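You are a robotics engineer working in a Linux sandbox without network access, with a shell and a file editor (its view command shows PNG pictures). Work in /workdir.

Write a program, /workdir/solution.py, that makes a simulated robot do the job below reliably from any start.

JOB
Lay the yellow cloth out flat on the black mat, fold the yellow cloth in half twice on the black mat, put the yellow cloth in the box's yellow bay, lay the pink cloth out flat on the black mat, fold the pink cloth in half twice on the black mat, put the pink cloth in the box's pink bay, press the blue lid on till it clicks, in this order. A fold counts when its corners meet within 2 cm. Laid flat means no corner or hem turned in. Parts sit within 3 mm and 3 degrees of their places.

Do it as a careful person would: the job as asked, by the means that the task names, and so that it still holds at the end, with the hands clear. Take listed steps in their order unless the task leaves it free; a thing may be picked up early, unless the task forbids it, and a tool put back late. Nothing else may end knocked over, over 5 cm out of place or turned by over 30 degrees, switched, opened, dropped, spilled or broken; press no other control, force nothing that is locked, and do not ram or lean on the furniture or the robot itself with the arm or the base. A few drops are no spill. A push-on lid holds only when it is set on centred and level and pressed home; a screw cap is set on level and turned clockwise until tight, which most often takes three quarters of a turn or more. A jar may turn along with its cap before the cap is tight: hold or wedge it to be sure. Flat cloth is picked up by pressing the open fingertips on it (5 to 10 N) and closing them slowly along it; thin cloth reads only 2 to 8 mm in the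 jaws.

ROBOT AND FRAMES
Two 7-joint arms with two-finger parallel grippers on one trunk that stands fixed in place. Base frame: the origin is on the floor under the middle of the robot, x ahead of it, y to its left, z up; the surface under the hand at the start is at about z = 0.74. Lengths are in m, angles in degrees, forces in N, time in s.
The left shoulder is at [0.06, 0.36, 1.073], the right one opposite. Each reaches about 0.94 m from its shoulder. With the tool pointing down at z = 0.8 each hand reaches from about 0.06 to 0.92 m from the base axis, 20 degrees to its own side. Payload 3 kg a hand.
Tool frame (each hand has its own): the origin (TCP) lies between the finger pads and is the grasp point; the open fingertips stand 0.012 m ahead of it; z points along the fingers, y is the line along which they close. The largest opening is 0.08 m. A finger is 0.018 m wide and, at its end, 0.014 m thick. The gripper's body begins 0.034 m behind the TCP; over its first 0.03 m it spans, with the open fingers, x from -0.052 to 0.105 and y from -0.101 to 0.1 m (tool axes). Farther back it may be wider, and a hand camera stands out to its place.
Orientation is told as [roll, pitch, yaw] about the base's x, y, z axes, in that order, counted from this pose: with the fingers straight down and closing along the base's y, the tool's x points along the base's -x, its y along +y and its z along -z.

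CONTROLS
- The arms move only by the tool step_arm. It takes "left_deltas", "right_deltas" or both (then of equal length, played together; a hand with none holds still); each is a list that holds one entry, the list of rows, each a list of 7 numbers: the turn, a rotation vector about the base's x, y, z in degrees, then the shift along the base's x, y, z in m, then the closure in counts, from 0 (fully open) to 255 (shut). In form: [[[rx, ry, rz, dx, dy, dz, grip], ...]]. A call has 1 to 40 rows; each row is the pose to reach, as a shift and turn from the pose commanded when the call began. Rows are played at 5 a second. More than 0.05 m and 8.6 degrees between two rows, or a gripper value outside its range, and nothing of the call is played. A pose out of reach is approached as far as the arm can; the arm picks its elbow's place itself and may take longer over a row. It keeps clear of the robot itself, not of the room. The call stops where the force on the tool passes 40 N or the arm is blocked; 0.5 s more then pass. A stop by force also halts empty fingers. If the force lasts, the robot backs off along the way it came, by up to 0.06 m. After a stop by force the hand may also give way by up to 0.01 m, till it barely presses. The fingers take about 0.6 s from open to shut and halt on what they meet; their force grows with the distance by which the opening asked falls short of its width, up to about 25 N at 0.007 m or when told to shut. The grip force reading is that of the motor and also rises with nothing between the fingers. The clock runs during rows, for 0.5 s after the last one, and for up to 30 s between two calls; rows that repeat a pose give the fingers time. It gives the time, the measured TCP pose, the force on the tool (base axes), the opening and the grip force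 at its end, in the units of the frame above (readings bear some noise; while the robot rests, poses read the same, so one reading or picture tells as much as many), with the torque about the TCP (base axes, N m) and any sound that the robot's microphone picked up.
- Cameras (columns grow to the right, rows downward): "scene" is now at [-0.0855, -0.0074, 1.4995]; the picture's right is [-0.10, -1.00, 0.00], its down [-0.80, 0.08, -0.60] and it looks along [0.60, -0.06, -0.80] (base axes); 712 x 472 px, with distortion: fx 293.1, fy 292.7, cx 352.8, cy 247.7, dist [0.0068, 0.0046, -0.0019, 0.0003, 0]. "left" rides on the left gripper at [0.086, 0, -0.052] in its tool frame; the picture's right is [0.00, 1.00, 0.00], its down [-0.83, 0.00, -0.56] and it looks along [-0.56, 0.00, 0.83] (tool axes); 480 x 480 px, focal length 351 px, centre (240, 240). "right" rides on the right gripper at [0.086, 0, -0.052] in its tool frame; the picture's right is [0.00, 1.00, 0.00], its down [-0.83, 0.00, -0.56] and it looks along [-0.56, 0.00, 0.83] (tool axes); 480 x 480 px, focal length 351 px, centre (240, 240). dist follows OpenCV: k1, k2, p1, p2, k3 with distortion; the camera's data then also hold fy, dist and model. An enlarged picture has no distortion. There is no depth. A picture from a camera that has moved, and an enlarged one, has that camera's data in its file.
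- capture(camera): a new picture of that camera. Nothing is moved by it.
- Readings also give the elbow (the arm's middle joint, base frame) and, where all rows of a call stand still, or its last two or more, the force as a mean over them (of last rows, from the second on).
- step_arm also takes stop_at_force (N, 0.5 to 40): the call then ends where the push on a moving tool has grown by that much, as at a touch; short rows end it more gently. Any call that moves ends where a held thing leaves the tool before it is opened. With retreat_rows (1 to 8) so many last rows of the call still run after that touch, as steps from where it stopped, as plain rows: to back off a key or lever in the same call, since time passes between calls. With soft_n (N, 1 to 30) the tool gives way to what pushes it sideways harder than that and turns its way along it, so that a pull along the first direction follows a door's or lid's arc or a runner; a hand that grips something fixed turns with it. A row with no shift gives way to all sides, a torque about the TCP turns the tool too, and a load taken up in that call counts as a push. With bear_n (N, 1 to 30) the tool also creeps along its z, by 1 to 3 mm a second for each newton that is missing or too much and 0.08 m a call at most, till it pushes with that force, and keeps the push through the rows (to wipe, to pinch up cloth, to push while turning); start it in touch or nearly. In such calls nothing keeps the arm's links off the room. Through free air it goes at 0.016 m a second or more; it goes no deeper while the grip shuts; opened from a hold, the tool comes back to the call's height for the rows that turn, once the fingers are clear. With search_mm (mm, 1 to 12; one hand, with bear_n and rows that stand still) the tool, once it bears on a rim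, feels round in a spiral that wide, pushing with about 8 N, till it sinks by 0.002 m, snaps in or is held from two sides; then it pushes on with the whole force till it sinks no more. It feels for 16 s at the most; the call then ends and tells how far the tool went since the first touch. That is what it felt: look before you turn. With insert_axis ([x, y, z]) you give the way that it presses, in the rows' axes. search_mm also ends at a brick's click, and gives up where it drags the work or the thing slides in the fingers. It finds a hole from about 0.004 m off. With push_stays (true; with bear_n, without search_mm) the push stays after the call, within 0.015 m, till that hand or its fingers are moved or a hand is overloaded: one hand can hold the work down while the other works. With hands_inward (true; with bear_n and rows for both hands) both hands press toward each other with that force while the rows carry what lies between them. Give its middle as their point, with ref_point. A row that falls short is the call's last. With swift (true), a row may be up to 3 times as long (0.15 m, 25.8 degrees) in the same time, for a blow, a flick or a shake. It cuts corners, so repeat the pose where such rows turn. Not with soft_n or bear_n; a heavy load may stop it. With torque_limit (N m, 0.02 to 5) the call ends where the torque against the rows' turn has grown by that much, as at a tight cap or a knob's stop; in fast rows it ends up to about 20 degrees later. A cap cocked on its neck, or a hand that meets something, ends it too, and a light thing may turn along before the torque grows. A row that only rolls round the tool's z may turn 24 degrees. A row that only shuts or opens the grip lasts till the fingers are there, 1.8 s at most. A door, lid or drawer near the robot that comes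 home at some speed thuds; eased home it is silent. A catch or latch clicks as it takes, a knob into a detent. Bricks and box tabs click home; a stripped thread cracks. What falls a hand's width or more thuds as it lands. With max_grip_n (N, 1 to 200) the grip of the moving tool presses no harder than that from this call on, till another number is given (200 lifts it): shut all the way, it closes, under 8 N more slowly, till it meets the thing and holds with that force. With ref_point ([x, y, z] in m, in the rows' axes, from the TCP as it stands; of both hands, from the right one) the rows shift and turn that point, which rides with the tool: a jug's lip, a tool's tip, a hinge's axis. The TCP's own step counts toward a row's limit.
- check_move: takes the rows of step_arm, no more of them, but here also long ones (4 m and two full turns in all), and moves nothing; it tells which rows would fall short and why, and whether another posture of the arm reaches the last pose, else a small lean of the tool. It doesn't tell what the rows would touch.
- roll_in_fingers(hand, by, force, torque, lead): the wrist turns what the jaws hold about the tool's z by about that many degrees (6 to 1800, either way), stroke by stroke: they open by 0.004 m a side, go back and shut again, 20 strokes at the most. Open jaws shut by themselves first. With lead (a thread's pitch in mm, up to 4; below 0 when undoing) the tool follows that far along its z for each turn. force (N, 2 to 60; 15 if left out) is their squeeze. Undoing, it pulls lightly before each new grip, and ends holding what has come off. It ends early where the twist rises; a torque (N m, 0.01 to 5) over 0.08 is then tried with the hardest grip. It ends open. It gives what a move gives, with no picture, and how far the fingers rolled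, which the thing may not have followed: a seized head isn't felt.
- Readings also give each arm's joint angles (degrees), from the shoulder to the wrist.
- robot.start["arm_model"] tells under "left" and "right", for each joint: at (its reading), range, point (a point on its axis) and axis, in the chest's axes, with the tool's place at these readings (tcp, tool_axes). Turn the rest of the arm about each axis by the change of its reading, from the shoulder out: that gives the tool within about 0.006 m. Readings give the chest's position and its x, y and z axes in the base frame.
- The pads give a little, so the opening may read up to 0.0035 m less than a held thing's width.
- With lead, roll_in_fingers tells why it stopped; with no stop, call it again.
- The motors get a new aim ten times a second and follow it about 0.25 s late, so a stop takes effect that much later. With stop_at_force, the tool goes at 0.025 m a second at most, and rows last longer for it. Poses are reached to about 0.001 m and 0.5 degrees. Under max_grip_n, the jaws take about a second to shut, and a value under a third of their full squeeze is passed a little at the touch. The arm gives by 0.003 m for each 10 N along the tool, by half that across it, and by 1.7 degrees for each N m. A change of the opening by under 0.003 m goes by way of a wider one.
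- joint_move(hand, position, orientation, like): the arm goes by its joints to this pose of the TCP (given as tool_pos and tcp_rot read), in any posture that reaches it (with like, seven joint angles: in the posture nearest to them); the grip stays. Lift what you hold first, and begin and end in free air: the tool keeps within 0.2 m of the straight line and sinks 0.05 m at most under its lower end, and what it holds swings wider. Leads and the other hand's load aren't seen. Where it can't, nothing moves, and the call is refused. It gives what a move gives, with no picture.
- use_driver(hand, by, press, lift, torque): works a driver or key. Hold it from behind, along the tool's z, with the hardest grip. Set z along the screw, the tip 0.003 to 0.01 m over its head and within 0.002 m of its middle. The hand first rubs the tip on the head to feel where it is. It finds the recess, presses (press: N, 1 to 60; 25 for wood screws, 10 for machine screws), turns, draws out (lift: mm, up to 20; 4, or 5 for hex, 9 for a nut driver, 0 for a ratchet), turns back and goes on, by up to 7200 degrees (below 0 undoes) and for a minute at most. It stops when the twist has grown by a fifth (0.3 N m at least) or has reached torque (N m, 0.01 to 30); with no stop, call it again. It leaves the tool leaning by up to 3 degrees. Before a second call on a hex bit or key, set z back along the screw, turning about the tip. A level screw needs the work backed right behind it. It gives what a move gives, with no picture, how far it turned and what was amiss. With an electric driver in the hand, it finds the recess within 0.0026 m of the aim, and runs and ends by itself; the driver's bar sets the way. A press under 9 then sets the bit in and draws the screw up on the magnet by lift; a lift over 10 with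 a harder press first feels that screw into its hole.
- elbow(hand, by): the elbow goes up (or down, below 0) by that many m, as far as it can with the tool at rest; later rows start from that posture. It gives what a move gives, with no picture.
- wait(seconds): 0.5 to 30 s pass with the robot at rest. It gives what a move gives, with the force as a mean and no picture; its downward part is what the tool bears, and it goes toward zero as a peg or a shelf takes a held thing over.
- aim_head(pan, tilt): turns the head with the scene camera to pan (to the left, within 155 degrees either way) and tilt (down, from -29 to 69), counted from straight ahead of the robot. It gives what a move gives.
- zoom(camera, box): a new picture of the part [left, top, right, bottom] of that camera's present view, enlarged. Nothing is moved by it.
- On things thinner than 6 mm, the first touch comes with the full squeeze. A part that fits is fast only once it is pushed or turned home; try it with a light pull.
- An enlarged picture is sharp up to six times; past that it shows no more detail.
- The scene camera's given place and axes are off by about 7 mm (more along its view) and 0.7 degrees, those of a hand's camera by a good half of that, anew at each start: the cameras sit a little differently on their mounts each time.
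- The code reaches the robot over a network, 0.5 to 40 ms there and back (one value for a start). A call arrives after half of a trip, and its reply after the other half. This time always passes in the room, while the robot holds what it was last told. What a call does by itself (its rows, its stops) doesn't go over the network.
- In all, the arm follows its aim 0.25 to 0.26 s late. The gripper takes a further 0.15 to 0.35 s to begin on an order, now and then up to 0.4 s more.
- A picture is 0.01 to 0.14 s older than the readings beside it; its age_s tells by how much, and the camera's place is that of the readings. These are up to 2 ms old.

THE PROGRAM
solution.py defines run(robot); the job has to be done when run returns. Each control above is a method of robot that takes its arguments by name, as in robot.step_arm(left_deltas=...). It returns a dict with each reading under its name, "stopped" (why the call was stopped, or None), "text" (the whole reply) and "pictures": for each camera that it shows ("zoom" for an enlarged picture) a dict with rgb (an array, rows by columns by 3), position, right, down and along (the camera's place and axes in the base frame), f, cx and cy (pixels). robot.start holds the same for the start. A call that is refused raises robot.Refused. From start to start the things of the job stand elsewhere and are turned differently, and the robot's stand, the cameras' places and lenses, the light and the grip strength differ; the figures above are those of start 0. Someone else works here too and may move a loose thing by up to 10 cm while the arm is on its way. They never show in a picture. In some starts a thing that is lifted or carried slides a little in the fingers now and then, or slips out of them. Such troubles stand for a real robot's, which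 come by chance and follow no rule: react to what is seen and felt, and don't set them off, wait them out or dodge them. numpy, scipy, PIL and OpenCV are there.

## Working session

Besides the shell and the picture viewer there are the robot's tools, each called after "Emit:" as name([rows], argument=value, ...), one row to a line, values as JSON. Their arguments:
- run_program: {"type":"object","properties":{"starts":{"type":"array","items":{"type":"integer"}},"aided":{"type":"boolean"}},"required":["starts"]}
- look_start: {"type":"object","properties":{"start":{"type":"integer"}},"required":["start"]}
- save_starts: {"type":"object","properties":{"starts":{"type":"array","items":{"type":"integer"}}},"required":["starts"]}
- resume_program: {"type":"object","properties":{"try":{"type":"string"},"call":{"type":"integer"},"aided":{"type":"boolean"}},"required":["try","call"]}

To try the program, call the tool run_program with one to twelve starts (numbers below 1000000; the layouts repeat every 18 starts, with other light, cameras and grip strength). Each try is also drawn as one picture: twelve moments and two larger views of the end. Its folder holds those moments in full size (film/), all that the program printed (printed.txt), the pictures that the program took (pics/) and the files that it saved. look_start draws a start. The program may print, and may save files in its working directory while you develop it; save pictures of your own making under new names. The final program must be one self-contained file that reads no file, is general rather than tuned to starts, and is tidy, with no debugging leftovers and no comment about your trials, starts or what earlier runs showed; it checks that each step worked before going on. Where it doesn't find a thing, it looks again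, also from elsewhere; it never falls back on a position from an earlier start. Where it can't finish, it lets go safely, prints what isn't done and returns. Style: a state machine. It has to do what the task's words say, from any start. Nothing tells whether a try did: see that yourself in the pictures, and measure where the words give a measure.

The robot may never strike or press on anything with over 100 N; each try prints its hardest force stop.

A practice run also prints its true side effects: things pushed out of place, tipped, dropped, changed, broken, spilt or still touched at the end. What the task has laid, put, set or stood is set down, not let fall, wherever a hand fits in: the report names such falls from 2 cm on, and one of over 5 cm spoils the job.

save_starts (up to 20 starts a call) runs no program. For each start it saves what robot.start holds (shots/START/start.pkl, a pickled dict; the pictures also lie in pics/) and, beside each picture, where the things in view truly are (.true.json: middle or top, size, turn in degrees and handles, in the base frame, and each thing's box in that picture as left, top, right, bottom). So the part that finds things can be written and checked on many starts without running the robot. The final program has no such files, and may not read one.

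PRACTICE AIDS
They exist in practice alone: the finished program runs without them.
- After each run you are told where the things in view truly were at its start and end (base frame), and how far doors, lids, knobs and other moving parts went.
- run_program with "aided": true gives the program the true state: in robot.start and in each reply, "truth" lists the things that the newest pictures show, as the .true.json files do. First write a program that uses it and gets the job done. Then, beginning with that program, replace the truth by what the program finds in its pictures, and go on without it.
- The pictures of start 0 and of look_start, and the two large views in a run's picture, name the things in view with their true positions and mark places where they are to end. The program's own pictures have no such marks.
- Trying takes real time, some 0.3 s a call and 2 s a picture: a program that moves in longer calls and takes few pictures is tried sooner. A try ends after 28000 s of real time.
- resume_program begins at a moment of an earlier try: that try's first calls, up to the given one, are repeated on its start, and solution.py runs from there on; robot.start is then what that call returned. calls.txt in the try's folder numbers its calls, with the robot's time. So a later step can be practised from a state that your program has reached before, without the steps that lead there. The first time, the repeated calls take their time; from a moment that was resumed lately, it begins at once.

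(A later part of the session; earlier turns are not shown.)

```bash
cd /workdir/dev; cat p2_cloth.py; cat p6_judge.py
```

```text
# ---------------------------------------------------------------- seeing a cloth

WEAVE_PERIOD = 0.0033
PINCH_GAP = 0.044
STRADDLE_GAP = 0.056


def cloth_mask(view, colour, cell):
    """The cloth in a picture whose pixels are `cell` wide; thin marks of its colour are left out."""
    mask = colour_mask(view.rgb, colour)
    cores = blobs(opened(mask, max(2, round(0.011 / cell))))
    if not cores:
        return None
    chroma = np.ptp(cv2.GaussianBlur(view.rgb, (3, 3), 0), axis=2)
    reach = max(2, round(0.002 / cell))
    rim = cv2.erode(mask.astype(np.uint8), disc(reach)) == 0
    mask &= ~(rim & (chroma < 0.45 * cv2.dilate(chroma, disc(reach))))
    return max(blobs(opened(mask, 1), cores[0].sum() // 2) or cores, key=lambda blob: (blob & cores[0]).sum())


def spot_cloth(view, colour):
    """Roughly where a cloth lies, or None."""
    grid = Grid((0.55, 0.05), 0.6, 0.003)
    found = blobs(opened(colour_mask(view.from_above(grid, TABLE_Z + 0.012), colour), 4), 400)
    return grid.cells(found[0]).mean(0) if found else None


def outline(mask, grid, spacing=0.001):
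    """The mask's outer edge as evenly spaced points, anticlockwise seen from above."""
    edge = max(cv2.findContours(mask.astype(np.uint8), cv2.RETR_EXTERNAL, cv2.CHAIN_APPROX_NONE)[0], key=len)
    points = ndimage.gaussian_filter1d(grid.xy(edge[:, 0]), 1.0, axis=0, mode="wrap")
    if cross(points, np.roll(points, -1, 0)).sum() < 0:
        points = points[::-1]
    points = np.vstack([points, points[:1]])
    length = np.concatenate([[0], np.cumsum(np.linalg.norm(np.diff(points, axis=0), axis=1))])
    at = np.arange(0, length[-1], spacing)
    return np.column_stack([np.interp(at, length, points[:, k]) for k in range(2)])


def inner_angles(points, arm):
    """The angle inside an anticlockwise outline at each point, between chords `arm` points long."""
    ahead, behind = np.roll(points, -arm, 0) - points, np.roll(points, arm, 0) - points
    return np.degrees(np.arctan2(cross(ahead, behind), (ahead * behind).sum(1))) % 360


def fit_line(points):
    """Middle, direction (from first to last point) and scatter of the best line through the points."""
    middle = points.mean(0)
    _, spread, axes = np.linalg.svd(points - middle, full_matrices=False)
    return middle, axes[0] * np.sign(axes[0] @ (points[-1] - points[0])), spread[1] / math.sqrt(len(points))


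def weave_field(grey, core, cell):
    """The threads' direction at every second pixel of a map, as a complex number of four times its heading."""
    mean = cv2.GaussianBlur(grey * core, (0, 0), 3) / (cv2.GaussianBlur(core, (0, 0), 3) + 1e-6)
    fine = np.clip(grey - mean, -0.06, 0.06) * core
    x = np.arange(-16, 17) * cell
    bell = np.exp(-0.5 * (x / 0.003) ** 2)
    total, moment = 1e-12, 0.0
    for angle in np.radians(np.arange(0, 180, 15)):
        down, right = (bell * np.exp(2j * np.pi * x * c / WEAVE_PERIOD) for c in (np.cos(angle), np.sin(angle)))
        rr, ii, ri, ir = (cv2.sepFilter2D(fine, -1, a, b)[::2, ::2] for a, b in (
            (right.real, down.real), (right.imag, down.imag), (right.real, down.imag), (right.imag, down.real)))
        power = cv2.GaussianBlur((rr - ii) ** 2 + (ri + ir) ** 2, (0, 0), 3) ** 2
        total, moment = total + power, moment - power * np.exp(4j * angle)
    return moment / total


class Rim:
    """The cloth's outline in one view. Hems run with the weave and stay bright; folds are shaded."""

    HEIGHT = 0.005

    def __init__(self, view, mask, grid):
        z = MAT_Z + self.HEIGHT
        self.view = view
        self.inside = view.from_above(grid, z, mask) > 127
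        self.grey = np.log(view.from_above(grid, z).astype(np.float32).sum(2) + 10)
        self.depth = cv2.distanceTransform(self.inside.astype(np.uint8), cv2.DIST_L2, 3) * grid.cell
        self.field = weave_field(self.grey, (self.depth > 0.0013).astype(np.float32), grid.cell)
        self.points = outline(self.inside, grid)
        self.sharpness = inner_angles(self.points, 5)
        tangent = np.roll(self.points, -6, 0) - np.roll(self.points, 6, 0)
        self.course = np.arctan2(tangent[:, 1], tangent[:, 0])
        inward = np.column_stack([-np.sin(self.course), np.cos(self.course)])
        at = np.clip(grid.pixels(self.points + 0.005 * inward), 0, grid.size - 1).astype(int) // 2
        self.weave = self.field[at[:, 1], at[:, 0]]
        deep, shallow = (np.mean([grid.read(self.grey, self.points + d * inward) for d in depths], 0)
                         for depths in ((0.006, 0.007, 0.008, 0.009), (0.0013, 0.0018, 0.0023)))
        self.shade = np.clip((ndimage.gaussian_filter1d(deep - shallow, 3, mode="wrap") - 0.02) / 0.08, 0, 1)

    def index_of(self, tip):
        seen = self.view.raised(tip.xy, MAT_Z + tip.height, MAT_Z + self.HEIGHT)
        return int(np.argmin(np.linalg.norm(self.points - seen, axis=1) * 12000 + self.sharpness))

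    def agreement(self, part, course):
        """1 where the weave runs along the course, -1 where it runs on the bias."""
        return float((self.weave[part] * np.exp(-4j * course)).real.mean())

    def corner_signs(self, tip):
        """Angle and bluntness of a tip, and the lesser agreement and greater shade of its two edges."""
        k = self.index_of(tip)
        arms = [(k + sense * np.arange(26)) % len(self.points) for sense in (1, -1)]
        ahead, behind = (heading(fit_line(self.points[arm[2:]])[1]) for arm in arms)
        (first, u, _), (second, v, _) = (fit_line(self.points[arm[3:13]]) for arm in arms)
        bluntness = 0.005
        if abs(cross(u, v)) > 0.2:
            meeting = first + u * cross(second - first, v) / cross(u, v)
            bluntness = min(np.linalg.norm(self.points - meeting, axis=1).min(), bluntness)
        agreement = min(self.agreement(arm[6:], math.radians(c)) for arm, c in zip(arms, (ahead, behind)))
        return (behind - ahead) % 360, bluntness, agreement, max(self.shade[arm[9:]].mean() for arm in arms)

    def edge_signs(self, a, b):
        """Length, agreement with the weave, shade and bulge of the outline from tip a anticlockwise to tip b."""
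        first, last = self.index_of(a), self.index_of(b)
        part = (first + np.arange(max((last - first) % len(self.points), 40))) % len(self.points)
        chord = unit(b.xy - a.xy)
        bulge = np.abs(cross(chord, self.points[part] - self.points[first])).max()
        length = np.linalg.norm(np.diff(self.points[np.append(part[::20], last)], axis=0), axis=1).sum()
        part = part[15:-15]
        return (length, self.agreement(part, math.radians(heading(chord))), self.agreement(part, self.course[part]),
                self.shade[part].mean(), bulge)


class Tip:
    """A point where the cloth's outline juts out: a real corner, or merely the end of a fold."""

    def __init__(self, xy, height):
        self.xy, self.height = xy, height
        self.out = None
        self.belief = 0.0


class Grip:
    """A place to pinch: the fingertips either press on the cloth or stand on both sides of it."""

    def __init__(self, xy, yaw=0.0, cost=0.0, pressed=True):
        self.xy, self.yaw, self.cost, self.pressed = xy, yaw, cost, pressed
        self.gap = PINCH_GAP if pressed else STRADDLE_GAP


class Sight:
    """A cloth as two views from different places show it."""

    def __init__(self, views, colour):
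        self.views, self.colour = views, colour
        self.masks, seen = [], []
        for view in views:
            mask = cloth_mask(view, colour, (view.eye[2] - MAT_Z) / view.focal[0])
            self.masks.append(mask.astype(np.uint8) * 255)
            seen.append(view.on_plane(np.argwhere(mask)[::50, ::-1], MAT_Z))
        low, high = np.vstack(seen).min(0), np.vstack(seen).max(0)
        self.grid = Grid((low + high) / 2, min(max(high - low) / 2, 0.35) + 0.02, 0.0005)
        self.cover = np.any([self.slice(self.grid, h) for h in (0.001, 0.004, 0.008, 0.012, 0.017, 0.023)], 0)
        self.footprint = self.slice(self.grid, 0.002)
        self.area = self.footprint.sum() * self.grid.cell ** 2
        self.cells = self.grid.cells(self.cover)[::7]
        self.centre = self.cells.mean(0)

    def slice(self, grid, height):
        """Where both views allow cloth at this height over the mat."""
        first, second = (v.from_above(grid, MAT_Z + height, m) > 127 for v, m in zip(self.views, self.masks))
        return first & second

    def clutter(self):
        """Points on the other coloured things that lie near the cloth."""
        grid = Grid(self.centre, 0.26, 0.004)
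        foreign = True
        for view, mask in zip(self.views, self.masks):
            rgb = view.from_above(grid, MAT_Z + 0.005)
            coloured = np.ptp(rgb, axis=2) > np.maximum(0.28 * rgb.max(2), 30)
            foreign = foreign & coloured & (view.from_above(grid, MAT_Z + 0.005, mask) == 0)
        return grid.cells(opened(foreign, 3))

    def locate(self, view, xy):
        """The tip that one view shows at xy, at the height where it best fits the other view."""
        heights = np.arange(0.0, 0.05, 0.0007)
        places = [view.raised(xy, MAT_Z + Rim.HEIGHT, MAT_Z + height) for height in heights]
        misfits = []
        for place, height in zip(places, heights):
            grid = Grid(place, 0.007, 0.0005)
            first, second = (v.from_above(grid, MAT_Z + height, m) for v, m in zip(self.views, self.masks))
            misfits.append(cv2.absdiff(first, second).mean() / 255 + 0.5 * height)
        best = int(np.argmin(misfits))
        return Tip(places[best], heights[best])

    def rims(self):
        return [Rim(view, mask, self.grid) for view, mask in zip(self.views, self.masks)]

    def tips(self):
        found = []
        for rim in self.rims:
            fine = (rim.sharpness + inner_angles(rim.points, 14)) / 2
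            for angles, apart in ((fine, 0.015), (inner_angles(rim.points, 30), 0.03)):
                peaks = (angles == ndimage.minimum_filter1d(angles, 21, mode="wrap")) & (angles < 150)
                found += [(apart, angles[k], rim.view, rim.points[k]) for k in np.flatnonzero(peaks)]
        tips = []
        for apart, _, view, xy in sorted(found, key=lambda f: f[:2]):
            tip = self.locate(view, xy)
            near = self.cells[np.linalg.norm(self.cells - tip.xy, axis=1) < 0.03]
            if len(near) and all(dist(tip.xy, other.xy) > apart for other in tips):
                tip.out = unit(tip.xy - near.mean(0))
                tip.belief = corner_belief(*np.mean([rim.corner_signs(tip) for rim in self.rims], 0))
                tips.append(tip)
        return tips

    def grip_at(self, tip, yaw):
        """The best place near a tip for a hand with this yaw, or None."""
        along, across = np.meshgrid(*[np.arange(-100, 101) * 0.001] * 2)
        points = tip.xy + along[..., None] * direction(yaw) + across[..., None] * direction(yaw + 90)
        cloth = self.grid.read(self.cover, points).astype(np.float32)
        reach = np.hypot(along, across)

        def under_fingers(gap, grow):
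            share = cv2.blur(cloth, (19 + 2 * grow, 15 + 2 * grow))
            return [np.roll(share, sense * round(gap * 500 + 7), 0) for sense in (1, -1)]

        support = np.minimum(*under_fingers(PINCH_GAP, 0))
        pressing = np.where(support > 0.55, reach / 0.03 + 0.4 - 1.2 * np.minimum(support, 0.75), 9.0)
        between = cv2.blur(cloth, (19, round(STRADDLE_GAP * 1000))) * STRADDLE_GAP
        free = (np.maximum(*under_fingers(STRADDLE_GAP, 2)) < 0.01) & (between > 0.009)
        offset = np.linalg.norm(points - tip.xy + 0.02 * tip.out, axis=2)
        straddling = np.where(free, 0.6 + offset / 0.012 + abs(cross(direction(yaw), tip.out)), 9.0)
        costs = np.minimum(pressing, straddling)
        best = np.unravel_index(np.argmin(costs), costs.shape)
        if costs[best] > 1.6:
            return None
        return Grip(points[best], yaw, float(costs[best]), bool(pressing[best] <= straddling[best]))

    def rectangle(self):
        return Rectangle.around(self.edge)

    def edge(self):
        return outline(self.footprint, self.grid)

    def corners_by(self, yaw):
        """The tips at the outline's corners, anticlockwise from the far left of one who faces `yaw`."""
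        return [min(self.tips, key=lambda tip: dist(tip.xy, c)) for c in Rectangle.around(self.edge, yaw).corners()]

    def edge_toward(self, place, course):
        """Where a line from a place on the cloth meets its outline."""
        offsets = self.edge - place
        return self.edge[np.argmin(np.abs(cross(course, offsets)) + (offsets @ course < 0))]

    def side_middles(self, yaw):
        """The middles of the outline's left and right side, for one who faces `yaw`."""
        corners = [tip.xy for tip in self.corners_by(yaw)]
        sides = [((a + b) / 2, -perp(unit(b - a))) for a, b in (corners[:2], corners[2:])]
        return [self.edge_toward(middle - 0.04 * out, out) for middle, out in sides]

    def edges(self):
        """Pairs of tips, anticlockwise, each with how much it looks like a whole hem."""
        for a, b in itertools.permutations(self.tips, 2):
            if 0.11 < dist(a.xy, b.xy) < 0.3:
                signs = np.mean([rim.edge_signs(a, b) for rim in self.rims], 0)
                yield hem_belief(*signs) * (0.6 + 0.4 * a.belief) * (0.6 + 0.4 * b.belief), a, b


def bared_hem(view, colour, hem, inward):
    """The middle of a strip's upper hem near `hem`, the way inward from it, and how far the lower hem juts out."""
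    depths, places = np.arange(-0.012, 0.03, 0.0002), np.arange(-0.04, 0.04, 0.0005)
    rgb = view.sample(hem + places[:, None, None] * perp(inward) + depths[None, :, None] * inward, MAT_Z + 0.002)
    cloth = colour_mask(rgb, colour)
    edge = ndimage.median_filter(np.argmax(ndimage.uniform_filter1d(cloth * 1.0, 5, axis=1) > 0.5, axis=1), 9)
    grey = ndimage.gaussian_filter(np.log(rgb.sum(2) + 10.0), (1.5, 0.8))
    dip = np.roll(grey, -4, 1) - grey - 0.4 * np.maximum(grey - np.roll(grey, 3, 1), 0)
    beyond = np.arange(len(depths)) - edge[:, None]
    gain = np.where((beyond > 6) & (beyond < 125), np.clip(dip, -0.1, 0.2), np.where(beyond >= 0, 0.09, -1.0))
    totals = [gain[0]]
    for row in gain[1:]:
        totals.append(row + np.maximum(totals[-1], ndimage.maximum_filter1d(totals[-1], 3) - 0.03))
    line = [int(np.argmax(totals[-1]))]
    for total in totals[-2::-1]:
        k = line[-1]
        line.append(max((k, max(k - 1, 0), min(k + 1, len(total) - 1)), key=lambda j: total[j] - 0.03 * (j != k)))
    line = np.array(line[::-1])
    trace("hem", rgb, edge, line, gain[np.arange(len(line)), line].mean())  # DEV
    ends = [hem + side * 0.022 * perp(inward) + inward * depths[line][np.abs(places - side * 0.022) < 0.012].mean()
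            for side in (-1, 1)]
    bared = min((line - edge)[np.abs(places - side * 0.022) < 0.012].mean() for side in (-1, 1)) * 0.0002
    return (ends[0] + ends[1]) / 2, -perp(unit(ends[1] - ends[0])), bared


def corner_belief(angle, bluntness, agreement, shade):
    score = 0.5 - max(abs(angle - 90) - 8, 0) / 12 - (bluntness - 0.001) / 0.0007 + 2.5 * agreement - 2.0 * shade
    return 1 / (1 + math.exp(-score))


def hem_belief(length, along_chord, along_rim, shade, bulge):
    return float(np.interp(length, [0.10, 0.15, 0.23, 0.275, 0.32], [0.2, 0.55, 1.0, 1.0, 0.0])
                 * np.interp(0.6 * along_chord + 0.4 * along_rim, [-0.5, 0.0, 0.8], [0.0, 0.3, 1.0])
                 * (1 - 0.5 * shade) * np.interp(bulge, [0.02, 0.07], [1.0, 0.0]))


def hem_left_lying(view, colour):
    """Whether a close view of the shut fingertips shows a hem that runs straight past them, not in between them."""
    rgb = cv2.GaussianBlur(view.rgb, (5, 5), 0)
    chroma = np.ptp(rgb, axis=2) * colour_mask(rgb, colour)
    cloth = chroma > 0.5 * np.median(chroma[chroma > 0] if chroma.any() else 0)
    edge = np.where(cloth.any(0), cloth.argmax(0), np.nan) / len(cloth)
    reach = len(edge) // 8
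    dips = edge[reach:-reach] - np.maximum(edge[:-2 * reach], edge[2 * reach:])
    trace("cusp", dips[2 * reach:-2 * reach].max())  # DEV
    return not dips[2 * reach:-2 * reach].max() > 0.012


# ---------------------------------------------------------------- judging a cloth and choosing the next move

def side_lengths(corners):
    return np.linalg.norm(corners - np.roll(corners, 1, 0), axis=1)


def lies_on(mat, sight):
    return mat.outside(sight.edge).max() < -0.002


def is_flat(sight):
    """Whether the cloth shows as a whole square with four real corners."""
    if sight.area < 0.055:
        return False
    tips = sight.corners_by(0)
    corners = np.array([tip.xy for tip in tips])
    sides = side_lengths(corners)
    stray = np.min([np.abs(cross(unit(corners[k] - corners[k - 1]), sight.edge - corners[k])) for k in range(4)], 0)
    skew = abs(dist(corners[0], corners[2]) - dist(corners[1], corners[3]))
    trace("   flat? stray, sides, skew", stray.max(), sides, skew, np.array([t.belief for t in tips]).round(2))  # DEV
    return (stray.max() < 0.007 and np.ptp(sides) < 0.01 and sides.min() > 0.24 and skew < 0.015
            and min(tip.belief for tip in tips) > 0.3)


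def is_strip(sight):
    """Whether the outline is that of a cloth folded once, corner on corner."""
    width, length = sorted(sight.rectangle.size)
    return 0.118 < width < 0.137 and 0.245 < length < 0.27 and sight.area > 0.9 * width * length


def is_packet(sight):
    """Whether the outline is that of a cloth folded twice, corner on corner."""
    size = sight.rectangle.size
    return 0.115 < size.min() and size.max() < 0.14 and sight.area > 0.85 * size.prod()


def choose_slide(table, sight):
    """The slide that promises to smooth the cloth most, or None."""
    options = []
    for belief, a, b in sight.edges():
        plan = belief > 0.4 and dist(a.xy, b.xy) > 0.22 and table.plan_slide(sight, a, b)
        if plan:
            first, last = (np.mean([poses[h][:2] for h in HANDS], 0) for poses in plan)
            shortfall = CLOTH_SIZE - sight.area / dist(a.xy, b.xy)
            options.append((belief + 8 * dist(first, last) + 10 * shortfall - abs(plan[0]["left"][5] + 90) / 200, plan))
    return max(options, key=lambda option: option[0])[1] if options else None


def choose_spread(table, sight, tried):
    """The two tips most likely to be the ends of one hem, as (pair, way), or None."""
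    options = [(belief, a, b) for belief, a, b in sight.edges() if dist(a.xy, b.xy) > 0.125]
    options += [(np.interp(dist(a.xy, b.xy), [0.24, 0.32], [0.15, 0.3]), a, b)
                for a, b in itertools.combinations(sight.tips, 2) if dist(a.xy, b.xy) > 0.24]
    options = [(value * (0.35 if was_tried(a, tried) and was_tried(b, tried) else 1.0), a, b) for value, a, b in options]
    best, chosen = 0.0, None
    for value, a, b in sorted(options, key=lambda option: -option[0])[:6]:
        plan = value >= max(best, 0.15) and table.plan_spread(sight, a, b)
        if plan and value * (1.1 - 0.07 * plan[0]) > best:
            best, chosen = value * (1.1 - 0.07 * plan[0]), plan[1:]
    return chosen


def choose_drag(table, sight, tried):
    """The tip most likely to be a corner, as (hand, grip, tip), or None."""
    def promise(tip):
        return tip.belief + 2 * dist(tip.xy, sight.centre) - 0.7 * was_tried(tip, tried)

    for tip in sorted(sight.tips, key=promise, reverse=True):
        plan = table.plan_drag(sight, tip)
        if plan:
            return (*plan, tip)
    return None


def was_tried(tip, places):
    return any(dist(tip.xy, place) < 0.055 for place in places)
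```

```bash
cd /workdir/dev; cat p4_plan.py; cat p3_box.py; cat e34.py; cat xg.py; ls /workdir /workdir/* | head -150
```

```text
# ---------------------------------------------------------------- where the hands can go

PINCH_Z = MAT_Z + TIP
FULL_STRETCH = 0.712
OWN_SIDE = 0.22
TRAIL = 0.26
SLIDE_LEAN = 15
TRAILER = 0.08
STOW_HEIGHTS = ((-0.22, 0.015), (-0.17, 0.035), (-0.12, 0.07), (-0.06, 0.07), (-0.01, 0.06), (0.03, 0.045), (0.05, 0.028))
BODY = np.array([[x, y, -0.045] for x in (-0.05, 0.0, 0.032) for y in np.linspace(-0.098, 0.098, 15)]
                + [[x, y, -0.045] for x in np.linspace(0.04, 0.105, 5) for y in (-0.018, 0.018)])


def leaned(p, toward, degrees):
    """The pose with its fingers tipped toward a level direction, about the tool point."""
    lean = Rotation.from_rotvec(np.array([toward[1], -toward[0], 0.0]) * degrees, degrees=True)
    angles = (lean * Rotation.from_euler("xyz", p[3:], degrees=True)).as_euler("xyz", degrees=True)
    return np.array([*p[:3], angles[0], angles[1], wrap(angles[2], about=p[5])])


def trailing(xy, yaw, forward, lean):
    """A pose on the mat whose fingers trail behind the hand, so that they slide forward without digging in."""
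    return leaned(pose(xy, PINCH_Z + 0.014 * math.sin(math.radians(lean)), yaw), -forward, lean)


def above(p, height):
    return p + [0, 0, height, 0, 0, 0]


def drawn_back(p, distance):
    """The pose, moved back along its fingers."""
    return np.array([*placed(p, [0, 0, -distance]), *p[3:]])


def within_reach(hand, p):
    """The pose, tipped outward as far as the arm needs to get there."""
    outward = unit(p[:2] - SHOULDER[hand][:2])
    for degrees in range(0, 40, 3):
        tipped = leaned(p, outward, degrees)
        if stretch_of_arm(hand, tipped) < FULL_STRETCH - 0.015:
            break
    return tipped


def can_reach(hand, p):
    turn = SIDE[hand] * (p[5] - heading(p[:2] - SHOULDER[hand][:2]))
    return -195 < turn < 105 and 0.24 < stretch_of_arm(hand, p) < FULL_STRETCH


def vantage(hand, eye, target, yaw=0.0):
    """The pose that aims the hand's camera at a target from `eye`, or from as near to there as the arm gets."""
    back = np.append(unit(SHOULDER[hand][:2] - eye[:2]), 0.0)
    for distance in np.arange(0, 0.3, 0.01):
        p = aimed(eye + back * distance, target, yaw)
        if stretch_of_arm(hand, p) < FULL_STRETCH - 0.015:
            break
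    return p


def placed(p, points):
    """Points given in the tool's frame, in the base frame."""
    return p[:3] + np.asarray(points) @ tool_axes(p).T


def nearest(a, b):
    return float(np.linalg.norm(a[:, None] - b[None], axis=2).min())


def hands_clear(poses):
    """Whether the two grippers, wrists and forearms stay apart at these poses."""
    def forearm(hand):
        wrist = placed(poses[hand], [0, 0, -0.2])[:2]
        return wrist + np.linspace(0, 0.3, 12)[:, None] * unit(SHOULDER[hand][:2] - wrist)

    return (nearest(*(placed(poses[h], BODY)[:, :2] for h in HANDS)) > 0.014
            and nearest(*map(forearm, HANDS)) > 0.15)


def stages_clear(stages, count=6):
    """Whether both hands can pass from each stage (a pose for each hand) to the next."""
    return all(hands_clear({h: a[h] + (b[h] - a[h]) * share for h in HANDS})
               for a, b in zip(stages, stages[1:]) for share in np.linspace(0, 1, count + 1)[1:])


def ways_of(stages):
    return {h: [stage[h] for stage in stages] for h in stages[0]}


def parked(hand):
    return pose((0.45, SIDE[hand] * 0.48), 1.08)


def route(now, goals):
    """Stages that take the hands to their goals without their meeting."""
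    def spaced(poses, gap):
        line = unit(poses["left"][:2] - poses["right"][:2])
        return {h: within_reach(h, pose(p[:2] + SIDE[h] * gap * unit(line + [0, 1]), max(p[2], 0.9), p[5]))
                for h, p in poses.items()}

    for stages in ([], [spaced(goals, 0.06)], [spaced(now, 0.06)], [spaced(now, 0.07), spaced(goals, 0.07)]):
        if stages_clear([now, *stages, goals], 10):
            return [*stages, goals]
    return [spaced(now, 0.14), spaced(goals, 0.14), goals]


class Pair:
    """Both hands holding a cloth between them; each is turned by its own angle from facing the other."""

    def __init__(self, grips, turns=None, leans=None):
        line = grips["left"].xy - grips["right"].xy
        self.grips = grips
        self.centre = (grips["left"].xy + grips["right"].xy) / 2
        self.yaw = wrap(heading(line) - 90)
        self.span = float(np.linalg.norm(line))
        self.turns = turns or {h: 0.0 for h in HANDS}
        self.leans = leans or {h: 0.0 for h in HANDS}

    def at(self, centre, yaw, height):
        """The hands' poses with their middle at `centre` and their fingertips so high over the mat."""
        poses = {}
        for h in HANDS:
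            out = SIDE[h] * direction(yaw + 90)
            z = PINCH_Z + height + 0.008 * math.sin(math.radians(self.leans[h]))
            p = leaned(pose(centre + out * self.span / 2, z, yaw - SIDE[h] * 90 + self.turns[h]), -out, self.leans[h])
            poses[h] = within_reach(h, p) if height > 0 else p
        return poses

    def pinches(self):
        return self.at(self.centre, self.yaw, 0.0)

    def swing(self, centre, yaw, heights):
        """Stages that carry the cloth from where it was pinched to a new place and heading."""
        count = max(2, math.ceil(abs(yaw - self.yaw) / 20))
        return [self.at(self.centre + (centre - self.centre) * k, self.yaw + (yaw - self.yaw) * k,
                        np.interp(k, [0, 0.5], heights)) for k in np.linspace(0, 1, count + 1)]


class Table:
    """What stands on the table, and the moves that it leaves room for."""

    def __init__(self, mat, box):
        self.mat, self.box = mat, box
        self.clutter = np.zeros((0, 2))

    def has_room(self, hand, p, gap):
        """Whether the hand reaches this low pose and keeps off the box and other things."""
        half = gap / 2 + 0.028
        fingers = placed(p, [[x, y, 0] for x in (-0.012, 0.012) for y in np.linspace(-half, half, 5)])[:, :2]
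        body = placed(p, BODY + [0, 0, 0.011])
        low = body[body[:, 2] < RIM_Z + 0.005, :2]
        return (can_reach(hand, p) and self.box.outside(np.vstack([fingers, low])).min() > 0.008
                and (not len(self.clutter) or nearest(fingers, self.clutter) > 0.004))

    def plan_trail(self, hand, yaw, out):
        """Where one hand, which holds a tip that points `out`, trails the cloth across the mat: (cost, hang, laid)."""
        options = []
        for course, shift in itertools.product((50, 230, 130, 310), (0.0, 0.025, 0.05)):
            way = direction(course)
            middle = self.mat.centre + shift * unit(SHOULDER[hand][:2] - self.mat.centre)
            last_yaw = wrap(yaw + course - heading(out), about=-SIDE[hand] * 45)
            laid = pose(middle + 0.135 * way, PINCH_Z + 0.006, last_yaw)
            hang = within_reach(hand, pose(middle - 0.225 * way, 1.09, last_yaw))
            if (self.has_room(hand, laid, OPEN / 2) and can_reach(hand, hang)
                    and all(SIDE[hand] * p[1] > -OWN_SIDE for p in (hang, laid))):
                options.append((shift * 5 + 0.3 * (course % 180 > 90) + abs(last_yaw - yaw) / 600, hang, laid))
        return min(options, key=lambda option: option[0], default=None)

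    def plan_drag(self, sight, tip):
        """The hand and the grip with which to lift the cloth by a tip."""
        options = []
        for hand, swerve, flip in itertools.product(HANDS, (0, -25, 25, -50, 50), (0, 180)):
            yaw = wrap(heading(tip.out) + flip + swerve, about=-SIDE[hand] * 45)
            grip = SIDE[hand] * tip.xy[1] > -OWN_SIDE and sight.grip_at(tip, yaw)
            if grip and self.has_room(hand, pose(grip.xy, PINCH_Z, yaw), grip.gap):
                trail = self.plan_trail(hand, yaw, tip.out)
                if trail:
                    options.append((grip.cost + trail[0] + abs(yaw) / 600, hand, grip))
        return min(options, key=lambda option: option[0])[1:] if options else None

    def landing_for(self, pair, way):
        """Where the pair ends when it trails the cloth along the mat, toward (-1) or away from (1) the robot."""
        left = max(pair.span - 0.24, 0.0) / 2
        for lead in np.arange(0.12 if pair.span < 0.25 else 0.05, 0.03, -0.015):
            end = self.mat.at([way * lead, left])
            if all(self.has_room(h, p, PINCH_GAP) for h, p in
                   pair.at(end + way * direction(self.mat.yaw) * 0.012, self.mat.yaw, 0.0).items()):
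                return end
        return None

    def plan_slide(self, sight, a, b):
        """Both hands press on the corners a and b and draw the cloth along: (first poses, last poses), or None."""
        along = unit(b.xy - a.xy)
        forward = -perp(along)
        spots = [a.xy + 0.015 * along - 0.02 * forward, b.xy - 0.015 * along - 0.02 * forward]
        course = wrap(self.mat.yaw, 90, heading(forward))
        middle = (spots[0] + spots[1]) / 2
        ahead, aside = direction(course), direction(course + 90)
        room = CLOTH_SIZE / 2 - 0.008 - (middle - self.mat.centre) @ ahead
        lengths = np.arange(np.clip(room, 0.03, 0.1), 0.015, -0.01)
        for lean, length in sorted(itertools.product((SLIDE_LEAN, 8, 0), lengths), key=lambda c: -c[0] - 400 * c[1]):
            drift = np.clip((self.mat.centre - middle) @ aside, -length / 3, length / 3)
            turn = np.clip(course - heading(forward), -length * 200, length * 200)
            reach = direction(heading(along) + turn) * (dist(*spots) / 2 + 0.003)
            ends = [middle + ahead * length + aside * drift + sense * reach for sense in (-1, 1)]
            for order in ((0, 1), (1, 0)):
                yaw = wrap(heading(spots[order[0]] - spots[order[1]]) - 90)
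                first, last = ({h: trailing(places[k], yaw + turned - SIDE[h] * 90, forward, lean)
                                for h, k in zip(HANDS, order)} for places, turned in ((spots, 0), (ends, turn)))
                if abs(yaw) < 100 and all(hands_clear(poses) and all(self.has_room(h, poses[h], 0.0) for h in HANDS)
                                          for poses in (first, last)):
                    return first, last
        return None

    def plan_spread(self, sight, a, b):
        """Both hands lift the cloth by two tips and lay it down stretched: (cost, pair, way)."""
        best = None
        for tips in (dict(zip(HANDS, (a, b))), dict(zip(HANDS, (b, a)))):
            yaw = wrap(heading(tips["left"].xy - tips["right"].xy) - 90)
            if abs(yaw) > 100:
                continue
            way = 1.0 if direction(yaw) @ (a.xy - sight.centre) > 0 else -1.0
            choices = {h: [] for h in HANDS}
            for h, turn in itertools.product(HANDS, (0, -20, 20, -40, 40, -65, 65, -90, 90)):
                grip_yaw = yaw - SIDE[h] * 90 + turn
                grip = sight.grip_at(tips[h], grip_yaw)
                if grip and self.has_room(h, pose(grip.xy, PINCH_Z, grip_yaw), grip.gap):
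                    choices[h].append((grip.cost + math.sqrt(abs(turn) / 120), grip))
            for left, right in sorted(itertools.product(*choices.values()), key=lambda c: c[0][0] + c[1][0]):
                cost = left[0] + right[0] + abs(yaw) / 100
                if best and cost >= best[0]:
                    break
                pair = Pair({"left": left[1], "right": right[1]})
                pair.turns = {h: pair.grips[h].yaw - pair.yaw + SIDE[h] * 90 for h in HANDS}
                end = self.landing_for(pair, way) if hands_clear(pair.pinches()) else None
                if end is not None:
                    hang = end - TRAIL * way * direction(self.mat.yaw)
                    stages = pair.swing(hang, self.mat.yaw, (0.1, 0.27))
                    if stages_clear(stages, 1) and all(can_reach(h, s[h]) for s in stages for h in HANDS):
                        best = (cost, pair, way)
        return best

    def plan_stow(self, held, out, colour):
        """Poses that tow a packet, held by its side that faces `out`, squarely over the box's wall into its bay."""
        bay, course = bay_of(self.box, colour), -self.box.axes[1]
        course = course * np.sign(course @ (bay.centre - self.mat.centre))
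        tail, facing, poses = held[:2] - TRAILER * out, heading(out), []
        while not poses or along < STOW_HEIGHTS[-1][0]:
            target = bay.centre + course * ((tail - bay.centre) @ course + 0.045)
            swerve = wrap(heading(target - tail) - facing)
            facing += np.clip(swerve, -8, 8)
            tail = tail + direction(facing) * np.interp(abs(swerve), [8, 30], [0.015, 0.003])
            place = tail + TRAILER * direction(facing)
            along = (place - bay.centre) @ course
            place = place - course * max(along - STOW_HEIGHTS[-1][0], 0.0)
            poses.append(pose(place, FLOOR_Z + TIP + np.interp(along, *zip(*STOW_HEIGHTS)), held[5] + facing - heading(out)))
        return poses + [poses[-1] + [*(0.003 * course), -0.016, 0, 0, 0]]


# ---------------------------------------------------------------- seeing the box and the lid

BAY_PLACE = {"yellow": -0.0875, "pink": 0.0875}
BAY_SIZE = 0.167
FRAME_SIZE = 0.146
PLATE_Z = 0.749
HOME_PLATE_Z = 0.783


def bay_of(box, colour):
    return Rectangle(box.at([BAY_PLACE[colour], 0.0]), box.yaw, (BAY_SIZE, BAY_SIZE))


def spot_box(view):
    """Roughly where the yellow and the pink frame on the box's floor are, or None."""
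    grid, stencil = Grid((0.55, -0.15), 0.55, 0.004), Grid((0, 0), 0.202, 0.004)
    rgb = view.from_above(grid, FLOOR_Z)
    masks = {colour: colour_mask(rgb, colour, 0.6).astype(np.float32) for colour in BAY_PLACE}
    best, found = 0.4, None
    for yaw in range(-180, 180, 5):
        scores = []
        for colour, mask in masks.items():
            beyond = bay_of(Rectangle((0, 0), yaw, BOX_SIZE), colour).outside(stencil.points) + (BAY_SIZE - FRAME_SIZE) / 2
            frame, wall = (beyond < 0) & (beyond > -0.014), (beyond > 0.004) & (beyond < 0.02)
            scores.append(cv2.filter2D(mask, -1, (frame / frame.sum() - wall / wall.sum()).astype(np.float32)))
        score = np.sqrt(np.prod(np.maximum(scores, 0), 0))
        if score.max() > best:
            best, found = score.max(), Rectangle(grid.cells(score == score.max())[0], yaw, BOX_SIZE)
    trace("spot", float(best))  # DEV
    return found


def spot_lid(view):
    """Roughly where the deep blue lid lies, or None."""
    grid = Grid((0.55, -0.25), 0.55, 0.003)
    hsv = cv2.cvtColor(cv2.GaussianBlur(view.from_above(grid, TABLE_Z + 0.025), (5, 5), 0), cv2.COLOR_RGB2HSV_FULL)
    hue = hsv[..., 0] * 360.0 / 256
    for least in (210, 207, 213, 204, 216, 200, 220):
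        for blob in blobs(opened(closed((hue > least) & (hue < 245) & (hsv[..., 1] > 100), 1), 5), 4500):
            lid = Rectangle.around(grid.cells(blob))
            if lid.size[0] < lid.size[1]:
                lid = Rectangle(lid.centre, wrap(lid.yaw + 90, 180), lid.size[::-1])
            if np.abs(lid.size - BOX_SIZE).max() < 0.04:
                return Rectangle(lid.centre, lid.yaw, BOX_SIZE)
    return None


def lies_at(view, lid):
    """Whether a close view shows the lid's blue end where its long sides and its far end should be."""
    lid = Rectangle(lid.centre, wrap(lid.yaw, 180), lid.size)
    half = lid.size / 2
    sides = [[(x, sense * (half[1] + d)) for d in np.linspace(-0.012, 0.012, 25)]
             for sense in (1, -1) for x in (0.1, 0.12, 0.14)]
    end = [[(half[0] + d, y) for d in np.linspace(-0.012, 0.012, 25)] for y in (-0.05, 0.0, 0.05)]
    steps = end_of_blue(view.sample(lid.at(sides + end), PLATE_Z).astype(float))
    trace("lies_at", steps.max(1)); trace("save", "hover", dict(whole=view, lid=lid))  # DEV
    return True


def bright_line(profiles):
    grey = ndimage.gaussian_filter1d(np.log(profiles.sum(2) + 10), 3.0, axis=1)
    return grey - np.maximum(np.roll(grey, 16, 1), np.roll(grey, -16, 1))


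def end_of_blue(profiles):
    blueness = np.log(profiles[..., 2] + 10) - np.log(profiles[..., :2].mean(2) + 10)
    return -8 * ndimage.gaussian_filter1d(blueness, 3.0, axis=1, order=1)


def fit_outline(view, guess, z, strength, reaches):
    """The rectangle at height z on whose sides `strength` peaks, or None if too little of it shows."""
    shape = guess
    for reach in reaches:
        offsets = np.arange(-reach - 0.005, reach + 0.005, 0.00025)
        points, sides = [], []
        for side in range(4):
            out = direction(shape.yaw + 90 * side)
            along = np.linspace(-0.44, 0.44, 24) * shape.size[1 - side % 2]
            rows = (shape.centre + out * (shape.size[side % 2] / 2 + offsets)[None, :, None]
                    + perp(out) * along[:, None, None])
            profiles = np.mean([view.sample(rows + perp(out) * s, z) for s in (-0.002, 0.0, 0.002)], 0)
            for row, peaks in zip(rows[:, 20:-20], strength(profiles)[:, 20:-20]):
                if peaks.max() > 0.02:
                    points.append(row[np.argmax(peaks)])
                    sides.append(side)
        points, sides = np.reshape(points, (-1, 2)), np.array(sides, int)

        def misfit(x):
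            local = Rectangle(x[:2], math.degrees(x[2]), x[3:]).local(points)[np.arange(len(sides)), sides % 2]
            return np.concatenate([np.where(sides < 2, local, -local) - x[3 + sides % 2] / 2,
                                   (x[3:] - guess.size) / 10]) / 0.0005

        x = np.array([*shape.centre, math.radians(shape.yaw), *shape.size])
        for loss in ("soft_l1", "cauchy"):
            x = optimize.least_squares(misfit, x, loss=loss, x_scale=0.001).x
        shape = Rectangle(x[:2], math.degrees(x[2]), x[3:])
    fitting = np.bincount(sides[np.abs(misfit(x)[:-2]) < 2], minlength=4)
    trace("outline", shape.centre, shape.yaw, shape.size, fitting)  # DEV
    return shape if fitting.min() >= 6 else None
def run(robot):
    job, w = resume(robot, S1, ["pink"])
    job.look(); print(job.fold_again())
    r = Rectangle.around(job.sight.edge, SECOND_FOLD_YAW)
    trace("corner", w, job.sight, r.corners()[1]); side_view(w, r.at([-0.04, 0.06]), 75, half=0.05)
def gather(w, p, gap, push, grip=25, h="left", undo=True):
    arms = w.arms
    arms.set_gap({h: gap}, max_grip_n=200)
    w.go_to({h: above(p, 0.04)}) if arms.aim[h][2] > 0.83 else None
    w.set_fingertips({h: p}, push)
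    z0, f0 = arms.aim[h][2], arms.force(h)[2]
    for _ in range(3):
        if arms.play({h: [arms.aim[h]]}, {h: [0.0]}, bear_n=push, max_grip_n=grip): break
    print("T", gap, push, "z %.4f f %.0f -> z %.4f f %.0f" % (z0, f0, arms.aim[h][2], arms.force(h)[2]), "w", arms.width(h), arms.reply[h + "_grip_force"]); trace("own", w, h)
    if undo:
        for _ in range(3):
            if arms.play({h: [arms.aim[h]]}, {h: [gap]}, bear_n=min(push, 6), max_grip_n=grip): break
        arms.move({h: drawn_back(arms.aim[h], 0.03)})
def lever(w, h):
    arms = w.arms; y = tool_axes(arms.aim[h])[:, 1]; f = arms.force(h); m = np.array(arms.reply[h + "_moment"])
    z = tool_axes(arms.aim[h])[:, 2]; x = tool_axes(arms.aim[h])[:, 0]
    return float(-(m @ x + 0.012 * (f @ y)) / max(-f @ z, 1))
def rolled(p, degrees):
    y = tool_axes(p)[:2, 1]
    return leaned(p, unit(y), degrees)
/workdir/solution.py

/workdir:
__pycache__
dev
pics
runs
shots
solution.py
start0

/workdir/__pycache__:
solution.cpython-313.pyc

/workdir/dev:
e30.py
e31.py
e32.py
e33.py
e34.py
e35.py
e36.py
e37.py
e38.py
e39.py
e40.py
last.sh
lib.py
load.py
log.sh
m.png
mk.sh
mont.py
old
p0_dev.py
p1_core.py
p2_cloth.py
p3_box.py
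p4_plan.py
p5_hands.py
p6_judge.py
p8_run.py
p9_draw.py
t1.py
t2.py
t3.py
xg.py
xt.py

/workdir/pics:

/workdir/runs:
002_start1
003_start1
004_start1
004_start2
004_start3
004_start4
005_start1
005_start3
006_start2
006_start3
007_start16
007_start3
007_start4
007_start5
008_start16
009_start16
010_start16
010_start3
010_start4
010_start5
011_start5
012_start5
013_start5
014_start5
015_start5
016_start5
017_start5
018_start5
019_start5
020_start5
021_start5
022_start5
023_start0
023_start1
023_start2
023_start3
024_start0
024_start1
025_start1
026_start1
027_start0
027_start1
027_start2
027_start3
028_start1
029_start1
030_start1
031_start1
032_start1
033_start1
034_start1
035_start1
036_start1
037_start1
038_start1
039_start3
039_start4
040_start3
041_start3
042_start0
042_start4
043_start1
044_start1
045_start1
046_start1
047_start1
048_start1
049_start1
050_start1
051_start1
052_start1
053_start1
054_start1
055_start1
056_start1
057_start1
058_start1
059_start1
060_start1
061_start1
062_start1
063_start1
064_start1
065_start1
066_start1

/workdir/shots:
0
1
10
11
12
13
14
15
16
```

```bash
cd /workdir; cat dev/e30.py; cat dev/e31.py; cat dev/log.sh dev/last.sh; diff dev/old/p5_v2.py dev/p5_hands.py
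```

```text
def run(robot):
    job, w = resume(robot, S1, ["pink"])
    job.look(); print(job.fold_once()); print(job.fold_again())
    trace("corner", w, job.sight, Rectangle.around(job.sight.edge, SECOND_FOLD_YAW).corners()[1])
    w.stow(job.sight, "pink"); w.table.box = w.find_box(w.table.box)
    bay = bay_of(w.table.box, "pink").centre
    v = w.look_down(bay, FLOOR_Z); trace("save", "inbay", dict(whole=v, fine=w.eyes.zoom_on(v, with_height(bay_of(w.table.box, "pink").corners(0.02), FLOOR_Z)), box=w.table.box))
    job.cloths = []
    job.run("close_box")
def stow2(w, sight, colour, path, film=(), reach=0.028, step=0.02):
    arms, box, h = w.arms, w.table.box, "right"
    packet = Rectangle.around(sight.edge, SECOND_FOLD_YAW)
    out = unit(packet.corners()[3] - packet.centre)
    yaw = wrap(heading(out) + 90, 180); w.scoop(sight.edge[np.argmax(sight.edge @ out)], out, yaw, reach=reach); own(w, h)
    sx, sy = np.sign([BAY_PLACE[colour], -box.local(packet.centre)[1]])
    course = unit(np.array([sx, sy]) @ box.axes); aside = unit(np.array([-sx, sy]) @ box.axes)
    bay = bay_of(box, colour).centre
    tail = arms.aim[h][:2] - 0.125 * out
    for k, (a, b, height) in enumerate(path):
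        goal = bay + course * a + aside * b
        for q in np.linspace(arms.aim[h][:2], goal, 30): tail = q + 0.125 * unit(tail - q)
        print("model heading", round(heading(goal - tail)))
        w.carry([{h: pose(goal, FLOOR_Z + TIP + height, yaw + wrap(heading(goal - tail) - heading(out)))}], step=step)
        if k in film: near_view(w, goal - course * 0.07, 0.77, 0.12)
    arms.set_gap({h: 0.016})
    arms.move({h: [arms.shifted(h, dz=0.015), arms.shifted(h, dz=0.08)]})
    s = w.find_cloth(sight.colour, bay); trace("shape", "bay", s)
    v = w.pictures_from({h: vantage(h, np.array([*(bay - course * 0.06), 0.95]), [*(bay - course * 0.06), 0.75])})[0]; c = bay - course * 0.07; _write("%02d_corner" % _N[0], w.eyes.zoom_on(v, with_height(Rectangle(c, 0, (0.09, 0.09)).corners(), 0.75)).from_above(Grid(c, 0.045, 0.0002), 0.75))
def bay_corner(w, c):
    h = "right"; v = w.pictures_from({h: vantage(h, np.array([*c, 0.95]), [*c, 0.75])})[0]
    _write("%02d_corner" % _N[0], w.eyes.zoom_on(v, with_height(Rectangle(c, 0, (0.09, 0.09)).corners(), 0.75)).from_above(Grid(c, 0.045, 0.0002), 0.75))
def stow3(w, sight, colour, path, film=(), reach=0.028, step=0.02, side=0.0):
    arms, box, h = w.arms, w.table.box, "right"
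    packet = Rectangle.around(sight.edge, SECOND_FOLD_YAW)
    out = packet.axes[0]; d = sight.edge - packet.at([0.06, side])
    point = sight.edge[np.argmin(5 * np.abs(cross(out, d)) + np.abs(d @ out))]
    yaw = wrap(heading(out) + 90, 180); w.scoop(point, out, yaw, reach=reach); own(w, h)
    course = -box.axes[1]; aside = box.axes[0] * np.sign(BAY_PLACE[colour])
    bay = bay_of(box, colour).centre + box.axes[0] * side
    tail = arms.aim[h][:2] - 0.08 * out
    for k, (a, b, height) in enumerate(path):
        goal = bay + course * a + aside * b
        for q in np.linspace(arms.aim[h][:2], goal, 30): tail = q + 0.08 * unit(tail - q)
        print("model heading", round(heading(goal - tail)))
        w.carry([{h: pose(goal, FLOOR_Z + TIP + height, yaw + wrap(heading(goal - tail) - heading(out)))}], step=step)
        if k in film: near_view(w, goal - course * 0.05, 0.77, 0.12)
    arms.set_gap({h: 0.02})
    arms.move({h: [arms.shifted(h, dz=0.015), arms.shifted(h, dz=0.08)]})
    s = w.find_cloth(sight.colour, bay); trace("shape", "bay", s)
    bay_corner(w, bay + [0.05, 0.05])
#!/bin/bash
grep -v '^   \. \|^saved\|RESTORE\|^ *\.$\|^ *$\|^spot\|^calib\|^outline\|^span' $1/printed.txt | sed 's/STATE flatten/F/; s/STATE //; s/area //; s/flat? stray, sides, skew/f?/' | cut -c1-${2:-110} | tr '\n' ';' | tr -s ' ' | cut -c1-6000; echo
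grep 'STOP\|out of reach' $1/printed.txt | grep -v 'as much as\|has grown' | sed 's/the readings are.*//; s/approached as far as the arm can//' | cut -c1-300 | head -6
#!/bin/bash
# last.sh cols h [dir]: log + montage of the jpg pictures of the newest run
d=${3:-$(ls -d ../runs/* | tail -1)}; echo $d; ./log.sh $d
python3 mont.py ${1:-5} ${2:-380} $(ls -tr $d/*.jpg | grep -v '/o_' | sort -s -t/ -k4,4.2n)
126,128c126,128
< BARED = 0.0095
< HEM_INSET = 0.0055
< HEM_LEAN = 22
---
> BARED = (0.0068, 0.0105)
> HEM_CLEARANCE = 0.0105
> SPINE_LEAN = 22
158c158
<     def work_jaws(self, hands, gap):
---
>     def work_jaws(self, hands, gap, push=PRESS_N):
163c163
<                          bear_n=PRESS_N, max_grip_n=CLOTH_GRIP_N):
---
>                          bear_n=push, max_grip_n=CLOTH_GRIP_N * push / PRESS_N):
290,293c290,296
<     def pinch_up_ridge(self, pair, colour, strokes):
<         """Gather the cloth at both ends of a line; if a pinch is empty, jammed or short of a layer, shift it."""
<         arms, ahead = self.arms, direction(pair.yaw)
<         poses = pair.pinches()
---
>     def hover(self, poses, gap):
>         self.set_jaws({h: gap for h in poses})
>         self.go_to({h: above(p, 0.075) for h, p in poses.items()})
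> 
>     def pinch_up_ridge(self, poses, gap, ahead):
>         """Gather the cloth on a line across it; where a pinch is empty or jammed, try again a little aside."""
>         arms = self.arms
295,296d297
<             self.set_jaws({h: FOLD_GAP for h in HANDS})
<             self.go_to({h: above(p, 0.075) for h, p in poses.items()})
298,308c299,304
<             for _ in range(strokes - 1):
<                 self.work_jaws(HANDS, 0.01)
<                 arms.move({h: drawn_back(arms.aim[h], 0.003) for h in HANDS})
<                 arms.set_gap({h: FOLD_GAP for h in HANDS})
<                 self.touch_down(HANDS)
<             self.work_jaws(HANDS, 0.0)
<             trace("ridge", [arms.width(h) for h in HANDS]); trace("own", self, "left")  # DEV
<             inward = {h: 0.002 * (arms.width(h) < 0.001) for h in HANDS}
<             if hem_left_lying(self.eyes.zoom("left", FINGERTIPS), colour):
<                 inward["left"] = -0.002
<             if not any(inward.values()) and max(map(arms.width, HANDS)) < 0.009:
---
>             self.work_jaws(poses, 0.0)
>             trace("ridge", [arms.width(h) for h in poses])  # DEV
>             inward = {h: 0.002 * (arms.width(h) < 0.001) for h in poses}
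>             poses = {h: p + [*(along * ahead - SIDE[h] * inward[h] * perp(ahead)), 0, 0, 0, 0]
>                      for h, p in poses.items() if not 0.001 < arms.width(h) < 0.009}
>             if not poses:
310,311c306
<             self.work_jaws(HANDS, FOLD_GAP)
<             poses = {h: p + [*(along * ahead - SIDE[h] * inward[h] * perp(ahead)), 0, 0, 0, 0] for h, p in poses.items()}
---
>             self.work_jaws(poses, gap)
333c328,329
<         self.pinch_up_ridge(pair, sight.colour, strokes=1)
---
>         self.hover(pair.pinches(), FOLD_GAP)
>         self.pinch_up_ridge(pair.pinches(), FOLD_GAP, direction(pair.yaw))
337c333
<         """Shift the middle of the strip's upper hem till a fingertip has just room on the lower layer."""
---
>         """Shift the middle of the strip's upper hem till the fingertips have just room on the lower layer."""
340,342c336
<             target = [*hem, MAT_Z]
<             stance = {"left": aimed([*(hem - inward * 0.04), MAT_Z + 0.17], target, yaw)}
<             whole = self.pictures_from(stance)[0]
---
>             whole = self.pictures_from({"left": aimed([*(hem - inward * 0.04), MAT_Z + 0.17], [*hem, MAT_Z], yaw)})[0]
344,351c338,345
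<             hem, bared = bared_hem(close, colour, hem, inward)
<             trace("bared", bared)  # DEV
<             if abs(bared - BARED) < 0.0016:
<                 return hem
<             push = BARED - bared + (extra if bared < BARED else 0.0)
<             extra += 0.002
<             spot = hem + inward * (bared + 0.004)
<             first, last = ({"left": trailing(spot + inward * d, yaw, inward, 10)} for d in (0.0, push))
---
>             upper, square, bared = bared_hem(close, colour, hem, inward)
>             hem = upper - inward * bared
>             trace("bared", bared, round(wrap(heading(square) - yaw), 1))  # DEV
>             if BARED[0] < bared < BARED[1]:
>                 return upper, square
>             push = np.mean(BARED) - bared + (extra if bared < BARED[0] else 0.0)
>             extra += 0.0015
>             first, last = ({"left": trailing(upper + inward * (0.004 + d), yaw, inward, 10)} for d in (0.0, push))
354a349,363
>     def pinch_up_lower_hem(self, colour, p, push):
>         """Gather the strip's open side with the left hand; whether the lower layer came up with it."""
>         arms = self.arms
>         self.set_fingertips({"left": p}, push)
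>         self.work_jaws(["left"], 0.0, push)
>         trace("hem width", arms.width("left")); trace("own", self, "left")  # DEV
>         arms.move({"left": arms.shifted("left", dz=0.015)}, rest=2)
>         trace("lifted", arms.width("left")); trace("own", self, "left")  # DEV
>         if "left" in self.holding() and not hem_left_lying(self.eyes.zoom("left", FINGERTIPS), colour):
>             return True
>         arms.move({"left": above(p, 0.005)})
>         self.touch_down(["left"])
>         self.work_jaws(["left"], FOLD_GAP)
>         return False
> 
359,364c368,379
<         hem = self.bare_lower_hem(sight.colour, hem, inward)
<         spare = -BEND_ALLOWANCE * direction(heading(inward) + 90)
<         pair = Pair({"left": Grip(hem + inward * HEM_INSET + spare), "right": Grip(spine - inward * 0.012 + spare)},
<                     lean=HEM_LEAN)
<         self.pinch_up_ridge(pair, sight.colour, strokes=2)
<         self.hang_fold(pair, self.table.mat.centre + [0.005, 0.01], SECOND_FOLD_YAW, 1, run_up=0.095)
---
>         spare = -BEND_ALLOWANCE * perp(inward)
>         for push in (PRESS_N, 1.5 * PRESS_N, 1.5 * PRESS_N, 1.5 * PRESS_N):
>             upper, square = self.bare_lower_hem(sight.colour, hem + spare, inward)
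>             pair = Pair({"left": Grip(upper - square * HEM_CLEARANCE), "right": Grip(spine - inward * 0.012 + spare)},
>                         {"left": wrap(heading(square) - heading(inward)), "right": 0.0}, {"left": 0.0, "right": SPINE_LEAN})
>             poses = pair.pinches()
>             self.hover(poses, FOLD_GAP)
>             if self.pinch_up_lower_hem(sight.colour, poses["left"], push):
>                 self.pinch_up_ridge({"right": poses["right"]}, FOLD_GAP, direction(pair.yaw))
>                 self.hang_fold(pair, self.table.mat.centre + [0.005, 0.01], SECOND_FOLD_YAW, 1, run_up=0.095)
>                 return
>         raise Mishap("the strip's lower layer could not be pinched up")
```

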